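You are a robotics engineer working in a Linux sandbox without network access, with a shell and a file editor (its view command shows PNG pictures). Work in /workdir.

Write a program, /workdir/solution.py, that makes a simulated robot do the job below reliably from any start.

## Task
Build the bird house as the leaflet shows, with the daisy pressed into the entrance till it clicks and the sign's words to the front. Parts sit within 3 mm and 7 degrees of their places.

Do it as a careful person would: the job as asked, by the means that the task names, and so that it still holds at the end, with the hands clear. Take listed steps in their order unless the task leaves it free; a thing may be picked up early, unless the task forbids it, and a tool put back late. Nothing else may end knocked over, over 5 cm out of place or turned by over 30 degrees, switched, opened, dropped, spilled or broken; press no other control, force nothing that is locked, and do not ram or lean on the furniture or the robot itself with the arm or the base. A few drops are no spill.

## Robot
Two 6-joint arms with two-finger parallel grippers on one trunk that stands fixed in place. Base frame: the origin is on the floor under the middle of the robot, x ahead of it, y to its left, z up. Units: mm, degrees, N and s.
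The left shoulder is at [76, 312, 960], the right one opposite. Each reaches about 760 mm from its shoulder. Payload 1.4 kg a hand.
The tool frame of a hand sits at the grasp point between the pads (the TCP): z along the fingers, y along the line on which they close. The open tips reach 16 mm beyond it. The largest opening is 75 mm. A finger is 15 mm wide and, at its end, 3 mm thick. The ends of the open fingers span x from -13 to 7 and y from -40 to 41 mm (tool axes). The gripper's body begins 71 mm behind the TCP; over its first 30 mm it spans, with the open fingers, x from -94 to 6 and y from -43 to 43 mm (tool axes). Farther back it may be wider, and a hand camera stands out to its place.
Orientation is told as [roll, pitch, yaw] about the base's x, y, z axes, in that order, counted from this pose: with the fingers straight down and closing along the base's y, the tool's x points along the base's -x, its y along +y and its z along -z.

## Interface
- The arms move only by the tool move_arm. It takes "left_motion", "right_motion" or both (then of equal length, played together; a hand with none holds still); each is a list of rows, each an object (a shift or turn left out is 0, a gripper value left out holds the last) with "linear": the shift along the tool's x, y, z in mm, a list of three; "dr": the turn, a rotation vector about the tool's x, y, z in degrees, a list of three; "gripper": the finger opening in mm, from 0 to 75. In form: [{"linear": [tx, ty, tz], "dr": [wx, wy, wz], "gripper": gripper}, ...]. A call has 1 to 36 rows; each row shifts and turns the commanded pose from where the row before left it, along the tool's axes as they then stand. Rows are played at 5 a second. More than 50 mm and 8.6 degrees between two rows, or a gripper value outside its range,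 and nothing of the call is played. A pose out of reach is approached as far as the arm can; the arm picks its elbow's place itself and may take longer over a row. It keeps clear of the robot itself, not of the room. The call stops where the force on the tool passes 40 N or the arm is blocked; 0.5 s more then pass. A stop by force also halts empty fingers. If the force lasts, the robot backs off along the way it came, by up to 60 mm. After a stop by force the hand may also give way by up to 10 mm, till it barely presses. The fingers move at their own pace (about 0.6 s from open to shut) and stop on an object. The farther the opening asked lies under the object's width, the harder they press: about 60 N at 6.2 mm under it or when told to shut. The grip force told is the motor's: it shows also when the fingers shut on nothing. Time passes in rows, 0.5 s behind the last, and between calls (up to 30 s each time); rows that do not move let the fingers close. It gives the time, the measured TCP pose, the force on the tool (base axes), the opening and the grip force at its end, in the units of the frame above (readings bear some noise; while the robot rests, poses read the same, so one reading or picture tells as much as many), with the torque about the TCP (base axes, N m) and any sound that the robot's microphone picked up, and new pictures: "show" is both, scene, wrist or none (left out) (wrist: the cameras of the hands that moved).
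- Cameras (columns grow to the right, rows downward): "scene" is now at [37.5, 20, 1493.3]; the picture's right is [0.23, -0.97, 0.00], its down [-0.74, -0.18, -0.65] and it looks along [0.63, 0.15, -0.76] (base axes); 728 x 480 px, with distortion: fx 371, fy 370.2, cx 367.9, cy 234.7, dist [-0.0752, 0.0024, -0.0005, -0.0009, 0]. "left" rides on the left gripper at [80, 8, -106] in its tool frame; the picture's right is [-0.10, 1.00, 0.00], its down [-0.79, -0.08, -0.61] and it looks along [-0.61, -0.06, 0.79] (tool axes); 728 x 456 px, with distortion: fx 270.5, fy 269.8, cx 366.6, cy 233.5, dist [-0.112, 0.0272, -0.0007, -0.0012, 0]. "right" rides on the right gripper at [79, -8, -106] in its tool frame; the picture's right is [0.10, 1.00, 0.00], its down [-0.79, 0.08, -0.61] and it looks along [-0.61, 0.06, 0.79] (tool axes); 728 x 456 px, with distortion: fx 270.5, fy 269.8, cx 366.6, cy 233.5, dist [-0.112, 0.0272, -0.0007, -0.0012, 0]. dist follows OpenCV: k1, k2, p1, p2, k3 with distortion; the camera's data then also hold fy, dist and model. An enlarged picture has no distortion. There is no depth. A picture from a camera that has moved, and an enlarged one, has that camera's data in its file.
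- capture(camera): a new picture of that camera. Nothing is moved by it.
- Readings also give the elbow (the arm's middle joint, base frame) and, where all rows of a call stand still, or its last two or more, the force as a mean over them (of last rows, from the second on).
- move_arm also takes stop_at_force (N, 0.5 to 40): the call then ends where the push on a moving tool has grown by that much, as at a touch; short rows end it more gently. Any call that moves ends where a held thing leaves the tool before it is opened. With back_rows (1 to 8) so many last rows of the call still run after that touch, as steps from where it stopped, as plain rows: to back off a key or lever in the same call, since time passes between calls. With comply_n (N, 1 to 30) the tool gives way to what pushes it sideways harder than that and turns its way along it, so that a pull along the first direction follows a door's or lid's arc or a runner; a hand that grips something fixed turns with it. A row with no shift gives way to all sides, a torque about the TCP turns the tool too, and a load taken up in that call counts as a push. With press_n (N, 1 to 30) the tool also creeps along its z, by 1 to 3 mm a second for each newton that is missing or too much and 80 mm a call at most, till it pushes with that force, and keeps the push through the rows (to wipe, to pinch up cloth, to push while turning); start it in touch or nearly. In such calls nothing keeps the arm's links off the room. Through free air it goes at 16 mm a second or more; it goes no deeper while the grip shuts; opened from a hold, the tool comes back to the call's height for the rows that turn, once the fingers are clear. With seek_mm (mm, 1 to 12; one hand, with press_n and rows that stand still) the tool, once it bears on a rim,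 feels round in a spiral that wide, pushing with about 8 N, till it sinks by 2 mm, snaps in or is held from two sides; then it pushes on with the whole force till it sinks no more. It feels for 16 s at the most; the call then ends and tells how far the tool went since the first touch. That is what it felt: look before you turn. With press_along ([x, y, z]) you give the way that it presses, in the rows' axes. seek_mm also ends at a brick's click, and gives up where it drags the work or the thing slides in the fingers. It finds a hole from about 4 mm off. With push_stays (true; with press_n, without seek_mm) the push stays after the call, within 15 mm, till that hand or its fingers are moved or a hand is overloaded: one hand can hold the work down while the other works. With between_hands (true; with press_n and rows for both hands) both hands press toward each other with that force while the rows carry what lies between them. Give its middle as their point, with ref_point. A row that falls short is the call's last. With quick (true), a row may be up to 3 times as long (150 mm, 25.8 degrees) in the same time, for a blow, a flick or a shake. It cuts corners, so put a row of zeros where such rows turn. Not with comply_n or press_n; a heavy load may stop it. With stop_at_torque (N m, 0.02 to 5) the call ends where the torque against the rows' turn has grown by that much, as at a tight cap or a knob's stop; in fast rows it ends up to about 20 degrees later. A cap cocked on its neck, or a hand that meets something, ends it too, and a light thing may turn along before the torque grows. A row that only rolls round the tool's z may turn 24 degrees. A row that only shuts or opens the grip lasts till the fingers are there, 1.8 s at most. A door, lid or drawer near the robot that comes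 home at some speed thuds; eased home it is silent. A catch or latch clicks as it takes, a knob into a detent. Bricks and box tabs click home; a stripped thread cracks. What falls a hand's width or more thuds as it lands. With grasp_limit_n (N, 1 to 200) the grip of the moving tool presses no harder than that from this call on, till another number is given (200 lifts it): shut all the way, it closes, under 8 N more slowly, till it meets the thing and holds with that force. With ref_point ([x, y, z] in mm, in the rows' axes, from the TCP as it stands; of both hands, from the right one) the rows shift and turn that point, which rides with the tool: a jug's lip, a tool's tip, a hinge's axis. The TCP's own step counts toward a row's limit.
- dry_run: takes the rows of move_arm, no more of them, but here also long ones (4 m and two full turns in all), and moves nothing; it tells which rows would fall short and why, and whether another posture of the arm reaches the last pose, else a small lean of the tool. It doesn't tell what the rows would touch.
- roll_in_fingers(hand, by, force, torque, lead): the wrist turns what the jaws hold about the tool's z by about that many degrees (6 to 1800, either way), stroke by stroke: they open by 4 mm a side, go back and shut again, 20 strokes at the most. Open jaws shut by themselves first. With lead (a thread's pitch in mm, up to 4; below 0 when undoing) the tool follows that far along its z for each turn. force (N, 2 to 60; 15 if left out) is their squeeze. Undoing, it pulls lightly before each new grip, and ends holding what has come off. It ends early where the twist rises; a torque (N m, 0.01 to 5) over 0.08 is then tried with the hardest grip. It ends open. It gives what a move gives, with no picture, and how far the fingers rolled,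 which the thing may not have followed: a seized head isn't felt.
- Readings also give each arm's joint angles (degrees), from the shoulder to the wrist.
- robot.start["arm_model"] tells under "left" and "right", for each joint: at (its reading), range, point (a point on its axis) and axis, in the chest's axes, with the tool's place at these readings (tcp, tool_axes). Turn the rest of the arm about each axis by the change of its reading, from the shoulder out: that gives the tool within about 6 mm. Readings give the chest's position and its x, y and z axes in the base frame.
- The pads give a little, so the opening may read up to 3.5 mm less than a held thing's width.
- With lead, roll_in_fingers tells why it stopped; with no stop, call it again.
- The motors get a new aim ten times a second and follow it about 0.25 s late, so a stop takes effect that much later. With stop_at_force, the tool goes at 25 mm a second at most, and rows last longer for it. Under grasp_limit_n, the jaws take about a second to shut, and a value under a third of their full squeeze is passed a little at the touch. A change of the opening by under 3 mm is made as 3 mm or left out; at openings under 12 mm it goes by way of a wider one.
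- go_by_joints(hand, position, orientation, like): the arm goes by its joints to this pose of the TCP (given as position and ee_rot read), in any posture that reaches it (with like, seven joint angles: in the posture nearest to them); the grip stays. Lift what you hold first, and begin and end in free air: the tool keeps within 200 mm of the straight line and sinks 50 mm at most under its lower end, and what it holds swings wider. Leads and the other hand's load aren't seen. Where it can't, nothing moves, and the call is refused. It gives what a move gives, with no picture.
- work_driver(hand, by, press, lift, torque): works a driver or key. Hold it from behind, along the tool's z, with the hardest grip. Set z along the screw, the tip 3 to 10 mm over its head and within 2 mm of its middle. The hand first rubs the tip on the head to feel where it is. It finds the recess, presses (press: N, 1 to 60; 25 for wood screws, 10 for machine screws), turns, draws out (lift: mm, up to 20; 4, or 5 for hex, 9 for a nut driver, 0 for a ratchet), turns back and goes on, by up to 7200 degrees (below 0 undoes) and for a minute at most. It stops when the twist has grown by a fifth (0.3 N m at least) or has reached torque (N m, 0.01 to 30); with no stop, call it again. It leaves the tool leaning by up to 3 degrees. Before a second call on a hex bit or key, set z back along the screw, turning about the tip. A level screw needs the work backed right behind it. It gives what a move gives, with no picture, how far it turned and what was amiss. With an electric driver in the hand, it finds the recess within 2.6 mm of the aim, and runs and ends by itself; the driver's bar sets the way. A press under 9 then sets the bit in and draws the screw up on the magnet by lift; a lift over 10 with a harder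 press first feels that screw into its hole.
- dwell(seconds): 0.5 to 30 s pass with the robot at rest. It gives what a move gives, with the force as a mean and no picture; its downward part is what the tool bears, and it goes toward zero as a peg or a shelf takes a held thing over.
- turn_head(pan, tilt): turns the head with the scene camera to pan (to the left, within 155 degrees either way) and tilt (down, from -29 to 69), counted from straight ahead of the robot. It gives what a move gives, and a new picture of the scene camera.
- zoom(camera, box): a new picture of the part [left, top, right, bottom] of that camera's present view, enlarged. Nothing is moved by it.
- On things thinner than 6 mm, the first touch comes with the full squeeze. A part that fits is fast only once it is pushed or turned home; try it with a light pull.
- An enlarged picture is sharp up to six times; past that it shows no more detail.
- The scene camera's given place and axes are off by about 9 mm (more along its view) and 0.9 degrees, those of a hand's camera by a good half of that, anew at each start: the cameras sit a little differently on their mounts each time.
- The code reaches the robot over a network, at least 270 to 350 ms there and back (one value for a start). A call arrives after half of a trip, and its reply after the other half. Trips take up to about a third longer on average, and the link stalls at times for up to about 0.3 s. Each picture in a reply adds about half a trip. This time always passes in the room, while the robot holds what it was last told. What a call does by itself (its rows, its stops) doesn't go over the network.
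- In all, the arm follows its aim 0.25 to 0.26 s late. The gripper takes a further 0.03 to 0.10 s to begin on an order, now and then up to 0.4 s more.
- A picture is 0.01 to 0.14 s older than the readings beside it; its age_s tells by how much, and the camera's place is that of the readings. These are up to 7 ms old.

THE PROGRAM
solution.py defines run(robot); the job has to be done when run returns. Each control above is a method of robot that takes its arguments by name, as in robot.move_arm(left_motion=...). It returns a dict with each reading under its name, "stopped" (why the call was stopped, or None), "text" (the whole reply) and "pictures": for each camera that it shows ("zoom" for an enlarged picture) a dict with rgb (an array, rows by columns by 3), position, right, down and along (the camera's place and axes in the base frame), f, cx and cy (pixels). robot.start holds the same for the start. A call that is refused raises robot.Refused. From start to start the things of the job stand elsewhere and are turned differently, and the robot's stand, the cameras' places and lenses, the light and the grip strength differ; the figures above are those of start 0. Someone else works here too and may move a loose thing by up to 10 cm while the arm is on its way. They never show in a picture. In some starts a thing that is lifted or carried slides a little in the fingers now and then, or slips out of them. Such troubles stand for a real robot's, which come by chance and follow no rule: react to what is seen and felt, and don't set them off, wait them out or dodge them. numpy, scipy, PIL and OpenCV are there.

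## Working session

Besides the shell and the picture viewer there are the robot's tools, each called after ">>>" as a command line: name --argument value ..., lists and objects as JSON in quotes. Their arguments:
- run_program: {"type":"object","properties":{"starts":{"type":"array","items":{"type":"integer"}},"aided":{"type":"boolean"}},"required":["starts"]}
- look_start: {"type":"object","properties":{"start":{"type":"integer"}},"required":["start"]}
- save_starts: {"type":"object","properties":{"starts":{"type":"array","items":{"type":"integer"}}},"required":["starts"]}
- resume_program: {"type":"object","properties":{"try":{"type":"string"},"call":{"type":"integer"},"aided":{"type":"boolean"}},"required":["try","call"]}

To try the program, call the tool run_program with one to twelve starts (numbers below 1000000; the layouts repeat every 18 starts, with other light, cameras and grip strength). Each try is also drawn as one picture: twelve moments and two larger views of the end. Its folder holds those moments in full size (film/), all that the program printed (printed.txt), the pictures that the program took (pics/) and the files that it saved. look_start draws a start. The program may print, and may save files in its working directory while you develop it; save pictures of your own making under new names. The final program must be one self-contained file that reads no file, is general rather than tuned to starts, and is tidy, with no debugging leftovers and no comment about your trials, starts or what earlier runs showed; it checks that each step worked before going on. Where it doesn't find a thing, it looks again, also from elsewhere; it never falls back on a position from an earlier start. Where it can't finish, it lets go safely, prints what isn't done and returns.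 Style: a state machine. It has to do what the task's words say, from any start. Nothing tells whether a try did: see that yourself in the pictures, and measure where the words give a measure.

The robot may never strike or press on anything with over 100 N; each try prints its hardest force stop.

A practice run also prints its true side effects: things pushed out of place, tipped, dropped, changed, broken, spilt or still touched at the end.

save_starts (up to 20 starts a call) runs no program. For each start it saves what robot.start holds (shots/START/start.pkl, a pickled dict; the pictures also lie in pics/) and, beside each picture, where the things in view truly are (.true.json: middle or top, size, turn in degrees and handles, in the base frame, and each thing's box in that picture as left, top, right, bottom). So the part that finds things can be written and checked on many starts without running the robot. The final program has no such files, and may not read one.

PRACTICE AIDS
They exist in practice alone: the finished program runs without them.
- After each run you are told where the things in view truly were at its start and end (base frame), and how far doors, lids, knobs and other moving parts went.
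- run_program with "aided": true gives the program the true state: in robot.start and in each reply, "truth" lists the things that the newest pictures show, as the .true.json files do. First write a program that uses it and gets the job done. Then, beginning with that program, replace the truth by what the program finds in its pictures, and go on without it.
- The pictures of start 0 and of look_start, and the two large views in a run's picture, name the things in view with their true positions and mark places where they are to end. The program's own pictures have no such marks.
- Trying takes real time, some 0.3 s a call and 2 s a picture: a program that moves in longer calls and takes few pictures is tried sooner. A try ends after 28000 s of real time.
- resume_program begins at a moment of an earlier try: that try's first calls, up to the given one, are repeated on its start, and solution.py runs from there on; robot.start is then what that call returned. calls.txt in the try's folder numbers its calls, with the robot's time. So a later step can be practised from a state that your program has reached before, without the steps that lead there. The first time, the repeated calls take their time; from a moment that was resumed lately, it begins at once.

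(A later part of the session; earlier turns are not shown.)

>>> run_program --starts '[224,225,226,227,228,229,230,231,232,233,234,235]'

```text
start 224: the program ran to its end; ended at 2262 s after 1141 calls; force stops 0; side effects: none; picture: runs/043_start224/film.png
truly, at the start (base frame, mm): lawn plate middle [533.0, 44.0, 758.0], turned 106.0 degrees; corner post middle [436.0, 457.0, 812.0], turned -86.0 degrees; corner post middle [440.0, 387.0, 812.0], turned -86.0 degrees; corner post middle [445.0, 317.0, 812.0], turned -86.0 degrees; corner post middle [449.0, 247.0, 812.0], turned -86.0 degrees; side wall middle [528.0, 423.0, 806.0], turned -86.0 degrees; side wall middle [536.0, 293.0, 806.0], turned -86.0 degrees; plain gable middle [638.0, 429.0, 833.0], turned -86.0 degrees; entrance gable middle [646.0, 300.0, 833.0], turned -86.0 degrees; pitched roof middle [625.0, -200.0, 802.0], turned -90.0 degrees; picket fence middle [435.0, -160.0, 782.0], turned -90.0 degrees; picket fence middle [435.0, -260.0, 782.0], turned -90.0 degrees; garden sign middle [515.0, -340.0, 800.0], turned -90.0 degrees; wooden bird middle [702.0, -362.0, 772.0], turned -160.0 degrees; daisy ring middle [505.0, -170.0, 768.0], turned -90.0 degrees; art brush middle [390.0, -540.0, 755.0], turned -90.0 degrees
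truly, at the end (base frame, mm): lawn plate middle [469.0, 35.0, 758.0], turned -90.0 degrees; corner post middle [449.0, 77.0, 811.0], turned -89.0 degrees; corner post middle [449.0, -7.0, 811.0], turned 89.0 degrees; entrance gable middle [449.0, 35.0, 843.0], turned -90.0 degrees; pitched roof middle [490.0, 35.0, 900.0], turned -90.0 degrees; picket fence middle [401.0, 95.0, 780.0], turned -90.0 degrees; picket fence middle [401.0, -24.0, 780.0], turned -90.0 degrees; garden sign middle [424.0, 108.0, 798.0], turned -91.0 degrees; wooden bird middle [707.0, -331.0, 758.0], turned -130.0 degrees; daisy ring middle [444.0, 35.0, 850.0], turned 163.0 degrees; art brush middle [390.0, -540.0, 755.0], turned -90.0 degrees; gel swatch tile middle [490.0, -540.0, 751.0], turned -90.0 degrees; gel swatch tile middle [490.0, -450.0, 751.0], turned -90.0 degrees; gel pot lid middle [500.0, -680.0, 783.0], turned -90.0 degrees; gel pot middle [500.0, -680.0, 768.0], turned -90.0 degrees
truly, parts that move: thirty second key slides from 0 (shut) to 2 (open) mm: -0 at the start, -0 to -0 on the way, -0 at the end; sixty second key slides from 0 (shut) to 2 (open) mm: -0 at the start, -0 to -0 on the way, -0 at the end
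Setback: the roof is not where it was.
   at call 625
built; toppling at call 780
Setback: the fingers missed the bird.
   at call 811
built; toppling at call 930
built; toppling at call 1103
Setback: the bird cannot be brought to its place.
   at call 1123
Setback: the bird cannot be brought to its place.
   at call 1126
Setback: the bird cannot be brought to its place.
   at call 1129
Setback: the bird cannot be brought to its place.
   at call 1132
Setback: the bird cannot be brought to its place.
   at call 1135
Setback: the bird cannot be brought to its place.
   at call 1138
Setback: the bird cannot be brought to its place.
   at call 1141
Not done: bird.
cpu 362.969671598 calls 1141 t 2260.3

start 225: the program ran to its end; ended at 2144 s after 1062 calls; force stops 0; side effects: house bird on the floor; picture: runs/043_start225/film.png
truly, at the start (base frame, mm): lawn plate middle [477.0, -12.0, 758.0], turned 6.0 degrees; corner post middle [381.0, 370.0, 812.0], turned -84.0 degrees; corner post middle [388.0, 300.0, 812.0], turned -84.0 degrees; corner post middle [395.0, 230.0, 812.0], turned -84.0 degrees; corner post middle [402.0, 161.0, 812.0], turned -84.0 degrees; side wall middle [475.0, 339.0, 806.0], turned -84.0 degrees; side wall middle [488.0, 209.0, 806.0], turned -84.0 degrees; plain gable middle [584.0, 350.0, 833.0], turned -84.0 degrees; entrance gable middle [597.0, 220.0, 833.0], turned -84.0 degrees; pitched roof middle [559.0, -237.0, 802.0], turned -88.0 degrees; picket fence middle [368.0, -202.0, 782.0], turned -88.0 degrees; picket fence middle [370.0, -302.0, 782.0], turned -88.0 degrees; garden sign middle [452.0, -380.0, 800.0], turned -88.0 degrees; wooden bird middle [605.0, -391.0, 778.0], turned -162.0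 degrees; daisy ring middle [426.0, -289.0, 768.0], turned -77.0 degrees; roof board middle [480.0, -284.0, 759.0], turned -88.0 degrees
truly, at the end (base frame, mm): lawn plate middle [429.0, 25.0, 758.0], turned -90.0 degrees; corner post middle [409.0, -17.0, 811.0], turned -92.0 degrees; corner post middle [493.0, 66.0, 811.0], turned -92.0 degrees; corner post middle [409.0, 67.0, 811.0], turned 92.0 degrees; side wall middle [452.0, 67.0, 816.0], turned 180.0 degrees; entrance gable middle [410.0, 24.0, 843.0], turned -90.0 degrees; pitched roof middle [452.0, 24.0, 900.0], turned -90.0 degrees; picket fence middle [361.0, 85.0, 780.0], turned -90.0 degrees; picket fence middle [361.0, -35.0, 780.0], turned -91.0 degrees; garden sign middle [384.0, 97.0, 798.0], turned -91.0 degrees; daisy ring middle [404.0, 24.0, 850.0], turned -67.0 degrees; art brush middle [340.0, -590.0, 755.0], turned -90.0 degrees; gel swatch tile middle [440.0, -500.0, 751.0], turned -90.0 degrees; gel swatch tile middle [440.0, -590.0, 751.0], turned -90.0 degrees; gel pot lid middle [450.0, -730.0, 783.0], turned -90.0 degrees; gel pot middle [450.0, -730.0, 768.0], turned -90.0 degrees
truly, parts that move: thirty second key slides from 0 (shut) to 2 (open) mm: -0 at the start, -0 to -0 on the way, -0 at the end; sixty second key slides from 0 (shut) to 2 (open) mm: -0 at the start, -0 to -0 on the way, -0 at the end
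built; toppling at call 677
Setback: the bird has slid in the fingers.
   at call 728
Setback: the bird does not go in.
   at call 849
Setback: the bird does not go in.
   at call 967
Setback: the bird is not where it was.
   at call 1017
Not done: bird.
cpu 322.260981083 calls 1062 t 2143.5

start 226: the program ran to its end; ended at 2116 s after 1063 calls; force stops 0; side effects: none; picture: runs/043_start226/film.png
truly, at the start (base frame, mm): lawn plate middle [501.0, 76.0, 758.0], turned -93.0 degrees; corner post middle [386.0, 466.0, 812.0], turned -95.0 degrees; corner post middle [380.0, 396.0, 812.0], turned -95.0 degrees; corner post middle [375.0, 327.0, 812.0], turned -95.0 degrees; corner post middle [369.0, 257.0, 812.0], turned -95.0 degrees; side wall middle [473.0, 419.0, 806.0], turned -95.0 degrees; side wall middle [462.0, 289.0, 806.0], turned -95.0 degrees; plain gable middle [582.0, 410.0, 833.0], turned -95.0 degrees; entrance gable middle [572.0, 281.0, 833.0], turned -95.0 degrees; pitched roof middle [584.0, -189.0, 802.0], turned -88.0 degrees; picket fence middle [393.0, -155.0, 782.0], turned -88.0 degrees; picket fence middle [396.0, -255.0, 782.0], turned -88.0 degrees; garden sign middle [478.0, -332.0, 800.0], turned -88.0 degrees; wooden bird middle [624.0, -337.0, 778.0], turned -149.0 degrees; daisy ring middle [473.0, -212.0, 768.0], turned -177.0 degrees; art brush middle [340.0, -540.0, 755.0], turned -90.0 degrees
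truly, at the end (base frame, mm): lawn plate middle [430.0, 34.0, 758.0], turned -90.0 degrees; corner post middle [410.0, -8.0, 811.0], turned -90.0 degrees; corner post middle [409.0, 76.0, 811.0], turned -87.0 degrees; entrance gable middle [410.0, 33.0, 843.0], turned -89.0 degrees; pitched roof middle [451.0, 34.0, 900.0], turned -89.0 degrees; picket fence middle [361.0, 93.0, 780.0], turned -90.0 degrees; picket fence middle [362.0, -27.0, 780.0], turned -90.0 degrees; garden sign middle [384.0, 107.0, 798.0], turned -91.0 degrees; wooden bird middle [451.0, 36.0, 957.0], turned -88.0 degrees; daisy ring middle [404.0, 33.0, 850.0], turned 91.0 degrees; art brush middle [340.0, -540.0, 755.0], turned -90.0 degrees; gel swatch tile middle [440.0, -540.0, 751.0], turned -90.0 degrees; gel swatch tile middle [440.0, -450.0, 751.0], turned -90.0 degrees; gel pot lid middle [450.0, -680.0, 783.0], turned -90.0 degrees; gel pot middle [450.0, -680.0, 768.0], turned -90.0 degrees; wall board middle [487.0, 353.0, 763.0], turned -95.0 degrees
truly, parts that move: thirty second key slides from 0 (shut) to 2 (open) mm: -0 at the start, -0 to -0 on the way, -0 at the end; sixty second key slides from 0 (shut) to 2 (open) mm: -0 at the start, -0 to -0 on the way, -0 at the end; glue nozzle turns from 0 (shut) to 120 (open) degrees: 120 at the start, 120 to 120 on the way, 120 at the end
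built; toppling at call 683
built; toppling at call 803
built; toppling at call 920
The bird house is built.
cpu 353.789941513 calls 1063 t 2113.6

start 227: the program ran to its end; ended at 2484 s after 1221 calls; force stops 0; side effects: none; picture: runs/043_start227/film.png
truly, at the start (base frame, mm): lawn plate middle [550.0, -13.0, 758.0], turned 92.0 degrees; corner post middle [415.0, 366.0, 812.0], turned -84.0 degrees; corner post middle [423.0, 296.0, 812.0], turned -84.0 degrees; corner post middle [431.0, 227.0, 812.0], turned -84.0 degrees; corner post middle [439.0, 157.0, 812.0], turned -84.0 degrees; side wall middle [509.0, 336.0, 806.0], turned -84.0 degrees; side wall middle [524.0, 207.0, 806.0], turned -84.0 degrees; plain gable middle [619.0, 348.0, 833.0], turned -84.0 degrees; entrance gable middle [633.0, 219.0, 833.0], turned -84.0 degrees; pitched roof middle [613.0, -246.0, 802.0], turned -91.0 degrees; picket fence middle [424.0, -203.0, 782.0], turned -91.0 degrees; picket fence middle [422.0, -303.0, 782.0], turned -91.0 degrees; garden sign middle [501.0, -384.0, 800.0], turned -91.0 degrees; wooden bird middle [656.0, -378.0, 778.0], turned 24.0 degrees; daisy ring middle [501.0, -268.0, 768.0], turned -120.0 degrees; art brush middle [390.0, -590.0, 755.0], turned -90.0 degrees
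truly, at the end (base frame, mm): lawn plate middle [452.0, 17.0, 758.0], turned -90.0 degrees; corner post middle [432.0, 59.0, 811.0], turned -88.0 degrees; corner post middle [432.0, -25.0, 811.0], turned 89.0 degrees; entrance gable middle [433.0, 18.0, 843.0], turned -90.0 degrees; pitched roof middle [474.0, 17.0, 900.0], turned -91.0 degrees; picket fence middle [385.0, 78.0, 780.0], turned -91.0 degrees; picket fence middle [384.0, -42.0, 780.0], turned -90.0 degrees; garden sign middle [407.0, 91.0, 798.0], turned -92.0 degrees; wooden bird middle [474.0, 19.0, 957.0], turned -91.0 degrees; daisy ring middle [427.0, 18.0, 850.0], turned 89.0 degrees; art brush middle [390.0, -590.0, 755.0], turned -90.0 degrees; gel swatch tile middle [490.0, -500.0, 751.0], turned -90.0 degrees; gel swatch tile middle [490.0, -590.0, 751.0], turned -90.0 degrees; gel pot lid middle [500.0, -730.0, 783.0], turned -90.0 degrees; gel pot middle [500.0, -730.0, 768.0], turned -90.0 degrees; blue t-shirt middle [471.0, 793.0, 782.0], its own corners (two of the hem, then the upper outer ends) [[476.0, 714.0, 751.0], [467.0, 786.0, 751.0], [569.0, 842.0, 751.0], [394.0, 738.0, 751.0]], the middle of its top edge [493.0, 877.0, 755.0], 21% lying open
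truly, parts that move: thirty second key slides from 0 (shut) to 2 (open) mm: -0 at the start, -0 to -0 on the way, -0 at the end
Setback: the fingers are stopped short of the post.
   at call 108
built; toppling at call 807
built; toppling at call 903
built; toppling at call 1072
Setback: the bird is not where it was.
   at call 1102
The bird house is built.
cpu 371.00331312 calls 1221 t 2481.4

start 228: the program ran to its end; ended at 1792 s after 886 calls; force stops 0; side effects: none; picture: runs/043_start228/film.png
truly, at the start (base frame, mm): lawn plate middle [350.0, 42.0, 758.0], turned -82.0 degrees; corner post middle [223.0, 446.0, 812.0], turned -88.0 degrees; corner post middle [226.0, 376.0, 812.0], turned -88.0 degrees; corner post middle [228.0, 306.0, 812.0], turned -88.0 degrees; corner post middle [231.0, 236.0, 812.0], turned -88.0 degrees; side wall middle [315.0, 409.0, 806.0], turned -88.0 degrees; side wall middle [319.0, 279.0, 806.0], turned -88.0 degrees; plain gable middle [425.0, 413.0, 833.0], turned -88.0 degrees; entrance gable middle [429.0, 283.0, 833.0], turned -88.0 degrees; pitched roof middle [418.0, -203.0, 802.0], turned -89.0 degrees; picket fence middle [227.0, -168.0, 782.0], turned -89.0 degrees; picket fence middle [230.0, -268.0, 782.0], turned -89.0 degrees; garden sign middle [312.0, -346.0, 800.0], turned -89.0 degrees; wooden bird middle [468.0, -333.0, 778.0], turned -167.0 degrees; daisy ring middle [260.0, -373.0, 768.0], turned -1.0 degrees; roof board middle [339.0, -250.0, 759.0], turned -89.0 degrees
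truly, at the end (base frame, mm): lawn plate middle [435.0, 23.0, 758.0], turned -90.0 degrees; corner post middle [415.0, -19.0, 811.0], turned 178.0 degrees; corner post middle [415.0, 65.0, 811.0], turned -90.0 degrees; entrance gable middle [415.0, 23.0, 843.0], turned -90.0 degrees; pitched roof middle [456.0, 23.0, 900.0], turned -90.0 degrees; picket fence middle [367.0, 83.0, 780.0], turned -90.0 degrees; picket fence middle [368.0, -38.0, 780.0], turned -90.0 degrees; garden sign middle [389.0, 95.0, 798.0], turned -90.0 degrees; wooden bird middle [495.0, -365.0, 763.0], turned 60.0 degrees; daisy ring middle [409.0, 23.0, 850.0], turned 90.0 degrees; art brush middle [190.0, -540.0, 755.0], turned -90.0 degrees; gel swatch tile middle [290.0, -540.0, 751.0], turned -90.0 degrees; gel swatch tile middle [290.0, -450.0, 751.0], turned -90.0 degrees; gel pot lid middle [300.0, -680.0, 783.0], turned -90.0 degrees; thirty second key middle [457.0, -509.0, 849.0], slid to -0.0 (shut 0.0, open 2.0); sixty second key middle [457.0, -539.0, 849.0], slid to -0.0 (shut 0.0, open 2.0)
truly, parts that move: thirty second key slides from 0 (shut) to 2 (open) mm: -0 at the start, -0 to -0 on the way, -0 at the end; sixty second key slides from 0 (shut) to 2 (open) mm: -0 at the start, -0 to -0 on the way, -0 at the end; glue nozzle turns from 0 (shut) to 120 (open) degrees: 120 at the start, 120 to 120 on the way, 120 at the end
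built; toppling at call 796
Setback: the fingers missed the bird.
   at call 831
Setback: the right arm finds no clear way.
   at call 850
Setback: the right arm finds no clear way.
   at call 857
Setback: the right arm finds no clear way.
   at call 864
Setback: the right arm finds no clear way.
   at call 871
Setback: the right arm finds no clear way.
   at call 878
Setback: the right arm finds no clear way.
   at call 885
Not done: bird.
cpu 214.696142913 calls 886 t 1792.1

start 229: the program ran to its end; ended at 1639 s after 818 calls; force stops 0; side effects: house fence on the floor; picture: runs/043_start229/film.png
truly, at the start (base frame, mm): lawn plate middle [456.0, -74.0, 758.0], turned -168.0 degrees; corner post middle [279.0, 340.0, 812.0], turned -91.0 degrees; corner post middle [278.0, 270.0, 812.0], turned -91.0 degrees; corner post middle [277.0, 200.0, 812.0], turned -91.0 degrees; corner post middle [276.0, 130.0, 812.0], turned -91.0 degrees; side wall middle [368.0, 299.0, 806.0], turned -91.0 degrees; side wall middle [366.0, 169.0, 806.0], turned -91.0 degrees; plain gable middle [478.0, 297.0, 833.0], turned -91.0 degrees; entrance gable middle [476.0, 167.0, 833.0], turned -91.0 degrees; pitched roof middle [465.0, -292.0, 802.0], turned -91.0 degrees; picket fence middle [276.0, -250.0, 782.0], turned -91.0 degrees; picket fence middle [275.0, -350.0, 782.0], turned -91.0 degrees; garden sign middle [354.0, -431.0, 800.0], turned -91.0 degrees; wooden bird middle [572.0, -418.0, 757.0], turned 91.0 degrees; daisy ring middle [351.0, -286.0, 768.0], turned -29.0 degrees; roof board middle [385.0, -336.0, 759.0], turned -91.0 degrees
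truly, at the end (base frame, mm): lawn plate middle [429.0, -33.0, 758.0], turned -91.0 degrees; corner post middle [410.0, 10.0, 811.0], turned 178.0 degrees; corner post middle [494.0, 8.0, 811.0], turned -1.0 degrees; corner post middle [492.0, -76.0, 811.0], turned -90.0 degrees; corner post middle [408.0, -75.0, 811.0], turned -3.0 degrees; side wall middle [452.0, 8.0, 816.0], turned 179.0 degrees; side wall middle [451.0, -76.0, 816.0], turned 179.0 degrees; plain gable middle [492.0, -34.0, 843.0], turned -91.0 degrees; entrance gable middle [409.0, -33.0, 843.0], turned -91.0 degrees; pitched roof middle [465.0, -292.0, 802.0], turned -91.0 degrees; picket fence middle [362.0, 28.0, 780.0], turned -91.0 degrees; picket fence middle [197.0, -550.0, 26.0], turned -59.0 degrees; garden sign middle [384.0, 41.0, 798.0], turned -91.0 degrees; wooden bird middle [572.0, -418.0, 757.0], turned 91.0 degrees; daisy ring middle [404.0, -33.0, 850.0], turned -91.0 degrees; art brush middle [240.0, -640.0, 755.0], turned -90.0 degrees
Setback: the fence has slid in the fingers.
   at call 607
Setback: the fence sticks on its way in.
   at call 633
Setback: the fence sticks on its way in.
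   at call 663
Setback: the fence sticks on its way in.
   at call 692
Setback: the fence sticks on its way in.
   at call 719
Not done: fence, roof, bird.
cpu 216.905129424 calls 818 t 1639.0

start 230: the program ran to its end; ended at 1642 s after 786 calls; force stops 0; side effects: house bird on the floor; picture: runs/043_start230/film.png
truly, at the start (base frame, mm): lawn plate middle [472.0, 0.0, 758.0], turned -171.0 degrees; corner post middle [380.0, 410.0, 812.0], turned -91.0 degrees; corner post middle [379.0, 340.0, 812.0], turned -91.0 degrees; corner post middle [379.0, 270.0, 812.0], turned -91.0 degrees; corner post middle [378.0, 200.0, 812.0], turned -91.0 degrees; side wall middle [469.0, 369.0, 806.0], turned -91.0 degrees; side wall middle [468.0, 239.0, 806.0], turned -91.0 degrees; plain gable middle [579.0, 368.0, 833.0], turned -91.0 degrees; entrance gable middle [578.0, 238.0, 833.0], turned -91.0 degrees; pitched roof middle [575.0, -250.0, 802.0], turned -90.0 degrees; picket fence middle [385.0, -210.0, 782.0], turned -90.0 degrees; picket fence middle [385.0, -310.0, 782.0], turned -90.0 degrees; garden sign middle [465.0, -390.0, 800.0], turned -90.0 degrees; daisy ring middle [380.0, -409.0, 768.0], turned 0.0 degrees; roof board middle [495.0, -295.0, 759.0], turned -90.0 degrees; wall board middle [489.0, 304.0, 763.0], turned -91.0 degrees
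truly, at the end (base frame, mm): lawn plate middle [426.0, 27.0, 758.0], turned -90.0 degrees; corner post middle [406.0, 69.0, 811.0], turned -88.0 degrees; corner post middle [490.0, 70.0, 811.0], turned -90.0 degrees; corner post middle [406.0, -15.0, 811.0], turned -92.0 degrees; side wall middle [449.0, 69.0, 816.0], turned -180.0 degrees; entrance gable middle [407.0, 27.0, 843.0], turned -89.0 degrees; pitched roof middle [448.0, 28.0, 900.0], turned -89.0 degrees; picket fence middle [358.0, 86.0, 780.0], turned -89.0 degrees; picket fence middle [358.0, -34.0, 780.0], turned -90.0 degrees; garden sign middle [379.0, 100.0, 798.0], turned -92.0 degrees; wooden bird middle [193.0, -475.0, 7.0], turned -167.0 degrees; daisy ring middle [401.0, 27.0, 850.0], turned 91.0 degrees; art brush middle [340.0, -590.0, 755.0], turned -90.0 degrees; gel swatch tile middle [440.0, -500.0, 751.0], turned -90.0 degrees; gel swatch tile middle [440.0, -590.0, 751.0], turned -90.0 degrees; gel pot lid middle [450.0, -730.0, 783.0], turned -90.0 degrees
truly, parts that move: thirty second key slides from 0 (shut) to 2 (open) mm: -0 at the start, -0 to -0 on the way, -0 at the end; sixty second key slides from 0 (shut) to 2 (open) mm: -0 at the start, -0 to -0 on the way, -0 at the end
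built; toppling at call 637
Setback: the bird is not to be seen in the fingers.
   at call 679
Setback: the bird is not to be seen in the fingers.
   at call 688
Setback: the bird has slid in the fingers.
   at call 697
Not done: bird.
cpu 217.001447927 calls 786 t 1641.8

start 231: the program ran to its end; ended at 2023 s after 992 calls; force stops 0; side effects: none; picture: runs/043_start231/film.png
truly, at the start (base frame, mm): lawn plate middle [369.0, 77.0, 758.0], turned 71.0 degrees; corner post middle [285.0, 460.0, 812.0], turned -90.0 degrees; corner post middle [285.0, 390.0, 812.0], turned -90.0 degrees; corner post middle [285.0, 320.0, 812.0], turned -90.0 degrees; corner post middle [285.0, 250.0, 812.0], turned -90.0 degrees; side wall middle [375.0, 420.0, 806.0], turned -90.0 degrees; side wall middle [375.0, 290.0, 806.0], turned -90.0 degrees; plain gable middle [485.0, 420.0, 833.0], turned -90.0 degrees; entrance gable middle [485.0, 290.0, 833.0], turned -90.0 degrees; pitched roof middle [494.0, -174.0, 802.0], turned -89.0 degrees; picket fence middle [304.0, -137.0, 782.0], turned -89.0 degrees; picket fence middle [306.0, -237.0, 782.0], turned -89.0 degrees; garden sign middle [387.0, -316.0, 800.0], turned -89.0 degrees; wooden bird middle [506.0, -348.0, 778.0], turned -14.0 degrees; daisy ring middle [371.0, -95.0, 768.0], turned -90.0 degrees; roof board middle [415.0, -220.0, 759.0], turned -89.0 degrees
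truly, at the end (base frame, mm): lawn plate middle [433.0, 44.0, 758.0], turned -90.0 degrees; corner post middle [413.0, 86.0, 811.0], turned -177.0 degrees; corner post middle [497.0, 86.0, 811.0], turned -179.0 degrees; corner post middle [414.0, 2.0, 811.0], turned -180.0 degrees; plain gable middle [497.0, 44.0, 843.0], turned -91.0 degrees; entrance gable middle [413.0, 44.0, 843.0], turned -90.0 degrees; pitched roof middle [454.0, 44.0, 900.0], turned -90.0 degrees; picket fence middle [365.0, 104.0, 780.0], turned -90.0 degrees; picket fence middle [365.0, -16.0, 780.0], turned -90.0 degrees; garden sign middle [387.0, 117.0, 798.0], turned -90.0 degrees; wooden bird middle [578.0, -320.0, 758.0], turned 58.0 degrees; daisy ring middle [408.0, 44.0, 850.0], turned 90.0 degrees; art brush middle [240.0, -540.0, 755.0], turned -90.0 degrees; gel swatch tile middle [340.0, -540.0, 751.0], turned -90.0 degrees; gel swatch tile middle [340.0, -450.0, 751.0], turned -90.0 degrees; gel pot lid middle [350.0, -680.0, 783.0], turned -90.0 degrees
truly, parts that move: thirty second key slides from 0 (shut) to 2 (open) mm: -0 at the start, -0 to -0 on the way, -0 at the end; sixty second key slides from 0 (shut) to 2 (open) mm: -0 at the start, -0 to -0 on the way, -0 at the end; glue nozzle turns from 0 (shut) to 120 (open) degrees: 120 at the start, 120 to 120 on the way, 120 at the end
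built; toppling at call 794
Setback: the fingers missed the bird.
   at call 826
built; toppling at call 891
built; toppling at call 952
Setback: the bird cannot be brought to its place.
   at call 974
Setback: the bird cannot be brought to its place.
   at call 977
Setback: the bird cannot be brought to its place.
   at call 980
Setback: the bird cannot be brought to its place.
   at call 983
Setback: the bird cannot be brought to its place.
   at call 986
Setback: the bird cannot be brought to its place.
   at call 989
Setback: the bird cannot be brought to its place.
   at call 992
Not done: bird.
cpu 318.282414631 calls 992 t 2021.1

start 232: the program ran to its end; ended at 2411 s after 1146 calls; force stops 0; side effects: none; picture: runs/043_start232/film.png
truly, at the start (base frame, mm): lawn plate middle [418.0, -63.0, 758.0], turned 5.0 degrees; corner post middle [289.0, 336.0, 812.0], turned -93.0 degrees; corner post middle [286.0, 266.0, 812.0], turned -93.0 degrees; corner post middle [282.0, 196.0, 812.0], turned -93.0 degrees; corner post middle [279.0, 126.0, 812.0], turned -93.0 degrees; side wall middle [377.0, 292.0, 806.0], turned -93.0 degrees; side wall middle [371.0, 162.0, 806.0], turned -93.0 degrees; plain gable middle [487.0, 286.0, 833.0], turned -93.0 degrees; entrance gable middle [481.0, 156.0, 833.0], turned -93.0 degrees; pitched roof middle [462.0, -291.0, 802.0], turned -94.0 degrees; picket fence middle [275.0, -239.0, 782.0], turned -94.0 degrees; picket fence middle [268.0, -339.0, 782.0], turned -94.0 degrees; garden sign middle [343.0, -424.0, 800.0], turned -94.0 degrees; wooden bird middle [521.0, -451.0, 778.0], turned -134.0 degrees; daisy ring middle [326.0, -338.0, 768.0], turned -20.0 degrees; roof board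 middle [379.0, -331.0, 759.0], turned -94.0 degrees
truly, at the end (base frame, mm): lawn plate middle [437.0, -34.0, 758.0], turned -89.0 degrees; corner post middle [418.0, -76.0, 811.0], turned 180.0 degrees; corner post middle [500.0, 10.0, 811.0], turned 0.0 degrees; corner post middle [416.0, 8.0, 811.0], turned -176.0 degrees; side wall middle [458.0, 9.0, 816.0], turned -179.0 degrees; entrance gable middle [417.0, -35.0, 843.0], turned -89.0 degrees; pitched roof middle [459.0, -34.0, 900.0], turned -89.0 degrees; picket fence middle [367.0, 25.0, 780.0], turned -89.0 degrees; picket fence middle [370.0, -95.0, 780.0], turned 91.0 degrees; garden sign middle [389.0, 38.0, 798.0], turned -88.0 degrees; wooden bird middle [532.0, -423.0, 764.0], turned 100.0 degrees; daisy ring middle [412.0, -35.0, 850.0], turned -88.0 degrees; art brush middle [240.0, -640.0, 755.0], turned -90.0 degrees; gel swatch tile middle [340.0, -550.0, 751.0], turned -90.0 degrees; gel swatch tile middle [340.0, -640.0, 751.0], turned -90.0 degrees; blue t-shirt middle [321.0, 743.0, 782.0], its own corners (two of the hem, then the upper outer ends) [[325.0, 664.0, 751.0], [317.0, 736.0, 751.0], [419.0, 792.0, 751.0], [244.0, 688.0, 751.0]], the middle of its top edge [343.0, 827.0, 755.0], 21% lying open
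truly, parts that move: thirty second key slides from 0 (shut) to 2 (open) mm: -0 at the start, -0 to -0 on the way, -0 at the end; sixty second key slides from 0 (shut) to 2 (open) mm: -0 at the start, -0 to -0 on the way, -0 at the end
built; toppling at call 811
built; toppling at call 911
Setback: the bird is not where it was.
   at call 941
Not done: bird.
cpu 422.607624307 calls 1146 t 2410.8

start 233: the program ran to its end; ended at 2223 s after 1072 calls; force stops 0; side effects: none; picture: runs/043_start233/film.png
truly, at the start (base frame, mm): lawn plate middle [375.0, 7.0, 758.0], turned -99.0 degrees; corner post middle [277.0, 422.0, 812.0], turned -90.0 degrees; corner post middle [277.0, 352.0, 812.0], turned -90.0 degrees; corner post middle [278.0, 282.0, 812.0], turned -90.0 degrees; corner post middle [278.0, 212.0, 812.0], turned -90.0 degrees; side wall middle [367.0, 383.0, 806.0], turned -90.0 degrees; side wall middle [368.0, 253.0, 806.0], turned -90.0 degrees; plain gable middle [477.0, 384.0, 833.0], turned -90.0 degrees; entrance gable middle [478.0, 254.0, 833.0], turned -90.0 degrees; pitched roof middle [475.0, -231.0, 802.0], turned -84.0 degrees; picket fence middle [282.0, -210.0, 782.0], turned -84.0 degrees; picket fence middle [292.0, -310.0, 782.0], turned -84.0 degrees; garden sign middle [379.0, -382.0, 800.0], turned -84.0 degrees; wooden bird middle [514.0, -388.0, 778.0], turned -173.0 degrees; daisy ring middle [359.0, -200.0, 768.0], turned -170.0 degrees; roof board middle [399.0, -284.0, 759.0], turned -84.0 degrees
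truly, at the end (base frame, mm): lawn plate middle [424.0, 30.0, 758.0], turned -91.0 degrees; corner post middle [403.0, -11.0, 811.0], turned 177.0 degrees; corner post middle [488.0, 72.0, 811.0], turned 179.0 degrees; corner post middle [405.0, 73.0, 811.0], turned 2.0 degrees; side wall middle [447.0, 72.0, 816.0], turned 179.0 degrees; entrance gable middle [404.0, 31.0, 843.0], turned -91.0 degrees; pitched roof middle [446.0, 31.0, 900.0], turned -91.0 degrees; picket fence middle [357.0, 92.0, 780.0], turned 90.0 degrees; picket fence middle [355.0, -29.0, 780.0], turned 89.0 degrees; garden sign middle [379.0, 104.0, 798.0], turned -91.0 degrees; wooden bird middle [541.0, -376.0, 770.0], turned 101.0 degrees; daisy ring middle [399.0, 31.0, 850.0], turned 89.0 degrees; art brush middle [240.0, -590.0, 755.0], turned -90.0 degrees; gel swatch tile middle [340.0, -500.0, 751.0], turned -90.0 degrees; gel swatch tile middle [340.0, -590.0, 751.0], turned -90.0 degrees; gel pot lid middle [350.0, -730.0, 783.0], turned -90.0 degrees
truly, parts that move: thirty second key slides from 0 (shut) to 2 (open) mm: -0 at the start, -0 to -0 on the way, -0 at the end
built; toppling at call 722
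built; toppling at call 841
built; toppling at call 956
Setback: the bird is not where it was.
   at call 987
Setback: the bird is not where it was.
   at call 1008
Setback: the bird is not where it was.
   at call 1029
Setback: the bird is not where it was.
   at call 1050
Setback: the bird is not where it was.
   at call 1071
Not done: bird.
cpu 441.490983534 calls 1072 t 2223.2

start 234: the program ran to its end; ended at 2201 s after 975 calls; force stops 0; side effects: none; picture: runs/043_start234/film.png
truly, at the start (base frame, mm): lawn plate middle [487.0, 36.0, 758.0], turned -91.0 degrees; corner post middle [377.0, 444.0, 812.0], turned -96.0 degrees; corner post middle [370.0, 374.0, 812.0], turned -96.0 degrees; corner post middle [362.0, 304.0, 812.0], turned -96.0 degrees; corner post middle [355.0, 235.0, 812.0], turned -96.0 degrees; side wall middle [462.0, 395.0, 806.0], turned -96.0 degrees; side wall middle [449.0, 265.0, 806.0], turned -96.0 degrees; plain gable middle [572.0, 384.0, 833.0], turned -96.0 degrees; entrance gable middle [558.0, 254.0, 833.0], turned -96.0 degrees; pitched roof middle [573.0, -189.0, 802.0], turned -89.0 degrees; picket fence middle [382.0, -154.0, 782.0], turned -89.0 degrees; picket fence middle [385.0, -254.0, 782.0], turned -89.0 degrees; garden sign middle [467.0, -332.0, 800.0], turned -89.0 degrees; wooden bird middle [582.0, -333.0, 779.0], turned -89.0 degrees; daisy ring middle [467.0, -214.0, 768.0], turned -94.0 degrees; art brush middle [340.0, -540.0, 755.0], turned -90.0 degrees
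truly, at the end (base frame, mm): lawn plate middle [429.0, 32.0, 758.0], turned -90.0 degrees; corner post middle [409.0, -10.0, 811.0], turned -90.0 degrees; corner post middle [493.0, 74.0, 811.0], turned -90.0 degrees; corner post middle [409.0, 74.0, 811.0], turned -89.0 degrees; side wall middle [451.0, 74.0, 816.0], turned -180.0 degrees; entrance gable middle [409.0, 33.0, 843.0], turned -90.0 degrees; pitched roof middle [450.0, 33.0, 900.0], turned -90.0 degrees; picket fence middle [361.0, 92.0, 780.0], turned -90.0 degrees; picket fence middle [361.0, -29.0, 780.0], turned -90.0 degrees; garden sign middle [383.0, 105.0, 798.0], turned -90.0 degrees; wooden bird middle [651.0, -301.0, 767.0], turned -131.0 degrees; daisy ring middle [404.0, 33.0, 850.0], turned 90.0 degrees; art brush middle [340.0, -540.0, 755.0], turned -90.0 degrees; gel swatch tile middle [440.0, -540.0, 751.0], turned -90.0 degrees; gel swatch tile middle [440.0, -450.0, 751.0], turned -90.0 degrees; gel pot lid middle [450.0, -680.0, 783.0], turned -90.0 degrees
truly, parts that move: thirty second key slides from 0 (shut) to 2 (open) mm: -0 at the start, -0 to -0 on the way, -0 at the end; sixty second key slides from 0 (shut) to 2 (open) mm: -0 at the start, -0 to -0 on the way, -0 at the end
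built; toppling at call 702
built; toppling at call 848
Setback: the bird is not where it was.
   at call 875
Setback: the bird is not where it was.
   at call 888
Setback: the bird is not where it was.
   at call 901
Setback: the bird is not where it was.
   at call 914
Setback: the bird is not where it was.
   at call 928
Setback: the bird is not where it was.
   at call 961
Setback: the bird is not where it was.
   at call 974
Not done: bird.
cpu 588.637076731 calls 975 t 2200.4

start 235: the program ran to its end; ended at 2079 s after 985 calls; force stops 0; side effects: none; picture: runs/043_start235/film.png
truly, at the start (base frame, mm): lawn plate middle [385.0, 25.0, 758.0], turned -6.0 degrees; corner post middle [282.0, 452.0, 812.0], turned -88.0 degrees; corner post middle [285.0, 382.0, 812.0], turned -88.0 degrees; corner post middle [287.0, 312.0, 812.0], turned -88.0 degrees; corner post middle [290.0, 242.0, 812.0], turned -88.0 degrees; side wall middle [373.0, 415.0, 806.0], turned -88.0 degrees; side wall middle [379.0, 285.0, 806.0], turned -88.0 degrees; plain gable middle [483.0, 420.0, 833.0], turned -88.0 degrees; entrance gable middle [488.0, 290.0, 833.0], turned -88.0 degrees; pitched roof middle [490.0, -195.0, 802.0], turned -89.0 degrees; picket fence middle [299.0, -159.0, 782.0], turned -89.0 degrees; picket fence middle [302.0, -259.0, 782.0], turned -89.0 degrees; garden sign middle [383.0, -337.0, 800.0], turned -89.0 degrees; wooden bird middle [458.0, -357.0, 763.0], turned 107.0 degrees; daisy ring middle [386.0, -142.0, 768.0], turned -2.0 degrees; roof board middle [411.0, -241.0, 759.0], turned -89.0 degrees
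truly, at the end (base frame, mm): lawn plate middle [432.0, 28.0, 758.0], turned -91.0 degrees; corner post middle [412.0, -14.0, 811.0], turned 176.0 degrees; corner post middle [413.0, 70.0, 811.0], turned -180.0 degrees; entrance gable middle [412.0, 28.0, 843.0], turned -91.0 degrees; pitched roof middle [452.0, 28.0, 900.0], turned -90.0 degrees; picket fence middle [366.0, 89.0, 780.0], turned -91.0 degrees; picket fence middle [363.0, -31.0, 780.0], turned -91.0 degrees; garden sign middle [388.0, 102.0, 798.0], turned -91.0 degrees; wooden bird middle [455.0, -371.0, 768.0], turned 78.0 degrees; daisy ring middle [407.0, 28.0, 850.0], turned -90.0 degrees; art brush middle [240.0, -540.0, 755.0], turned -90.0 degrees; gel swatch tile middle [340.0, -540.0, 751.0], turned -90.0 degrees; gel swatch tile middle [340.0, -450.0, 751.0], turned -90.0 degrees; gel pot lid middle [350.0, -680.0, 783.0], turned -90.0 degrees; gel pot middle [350.0, -680.0, 768.0], turned -90.0 degrees; sixty second key middle [507.0, -539.0, 849.0], slid to -0.0 (shut 0.0, open 2.0)
truly, parts that move: thirty second key slides from 0 (shut) to 2 (open) mm: -0 at the start, -0 to -0 on the way, -0 at the end; sixty second key slides from 0 (shut) to 2 (open) mm: -0 at the start, -0 to -0 on the way, -0 at the end
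Setback: the fingers are stopped short of the entrance gable.
   at call 466
built; toppling at call 807
Setback: the bird is not where it was.
   at call 859
Setback: the bird is not where it was.
   at call 907
Setback: the bird is not where it was.
   at call 951
Setback: the bird is not where it was.
   at call 964
Not done: bird.
cpu 399.689344844 calls 985 t 2079.3
```

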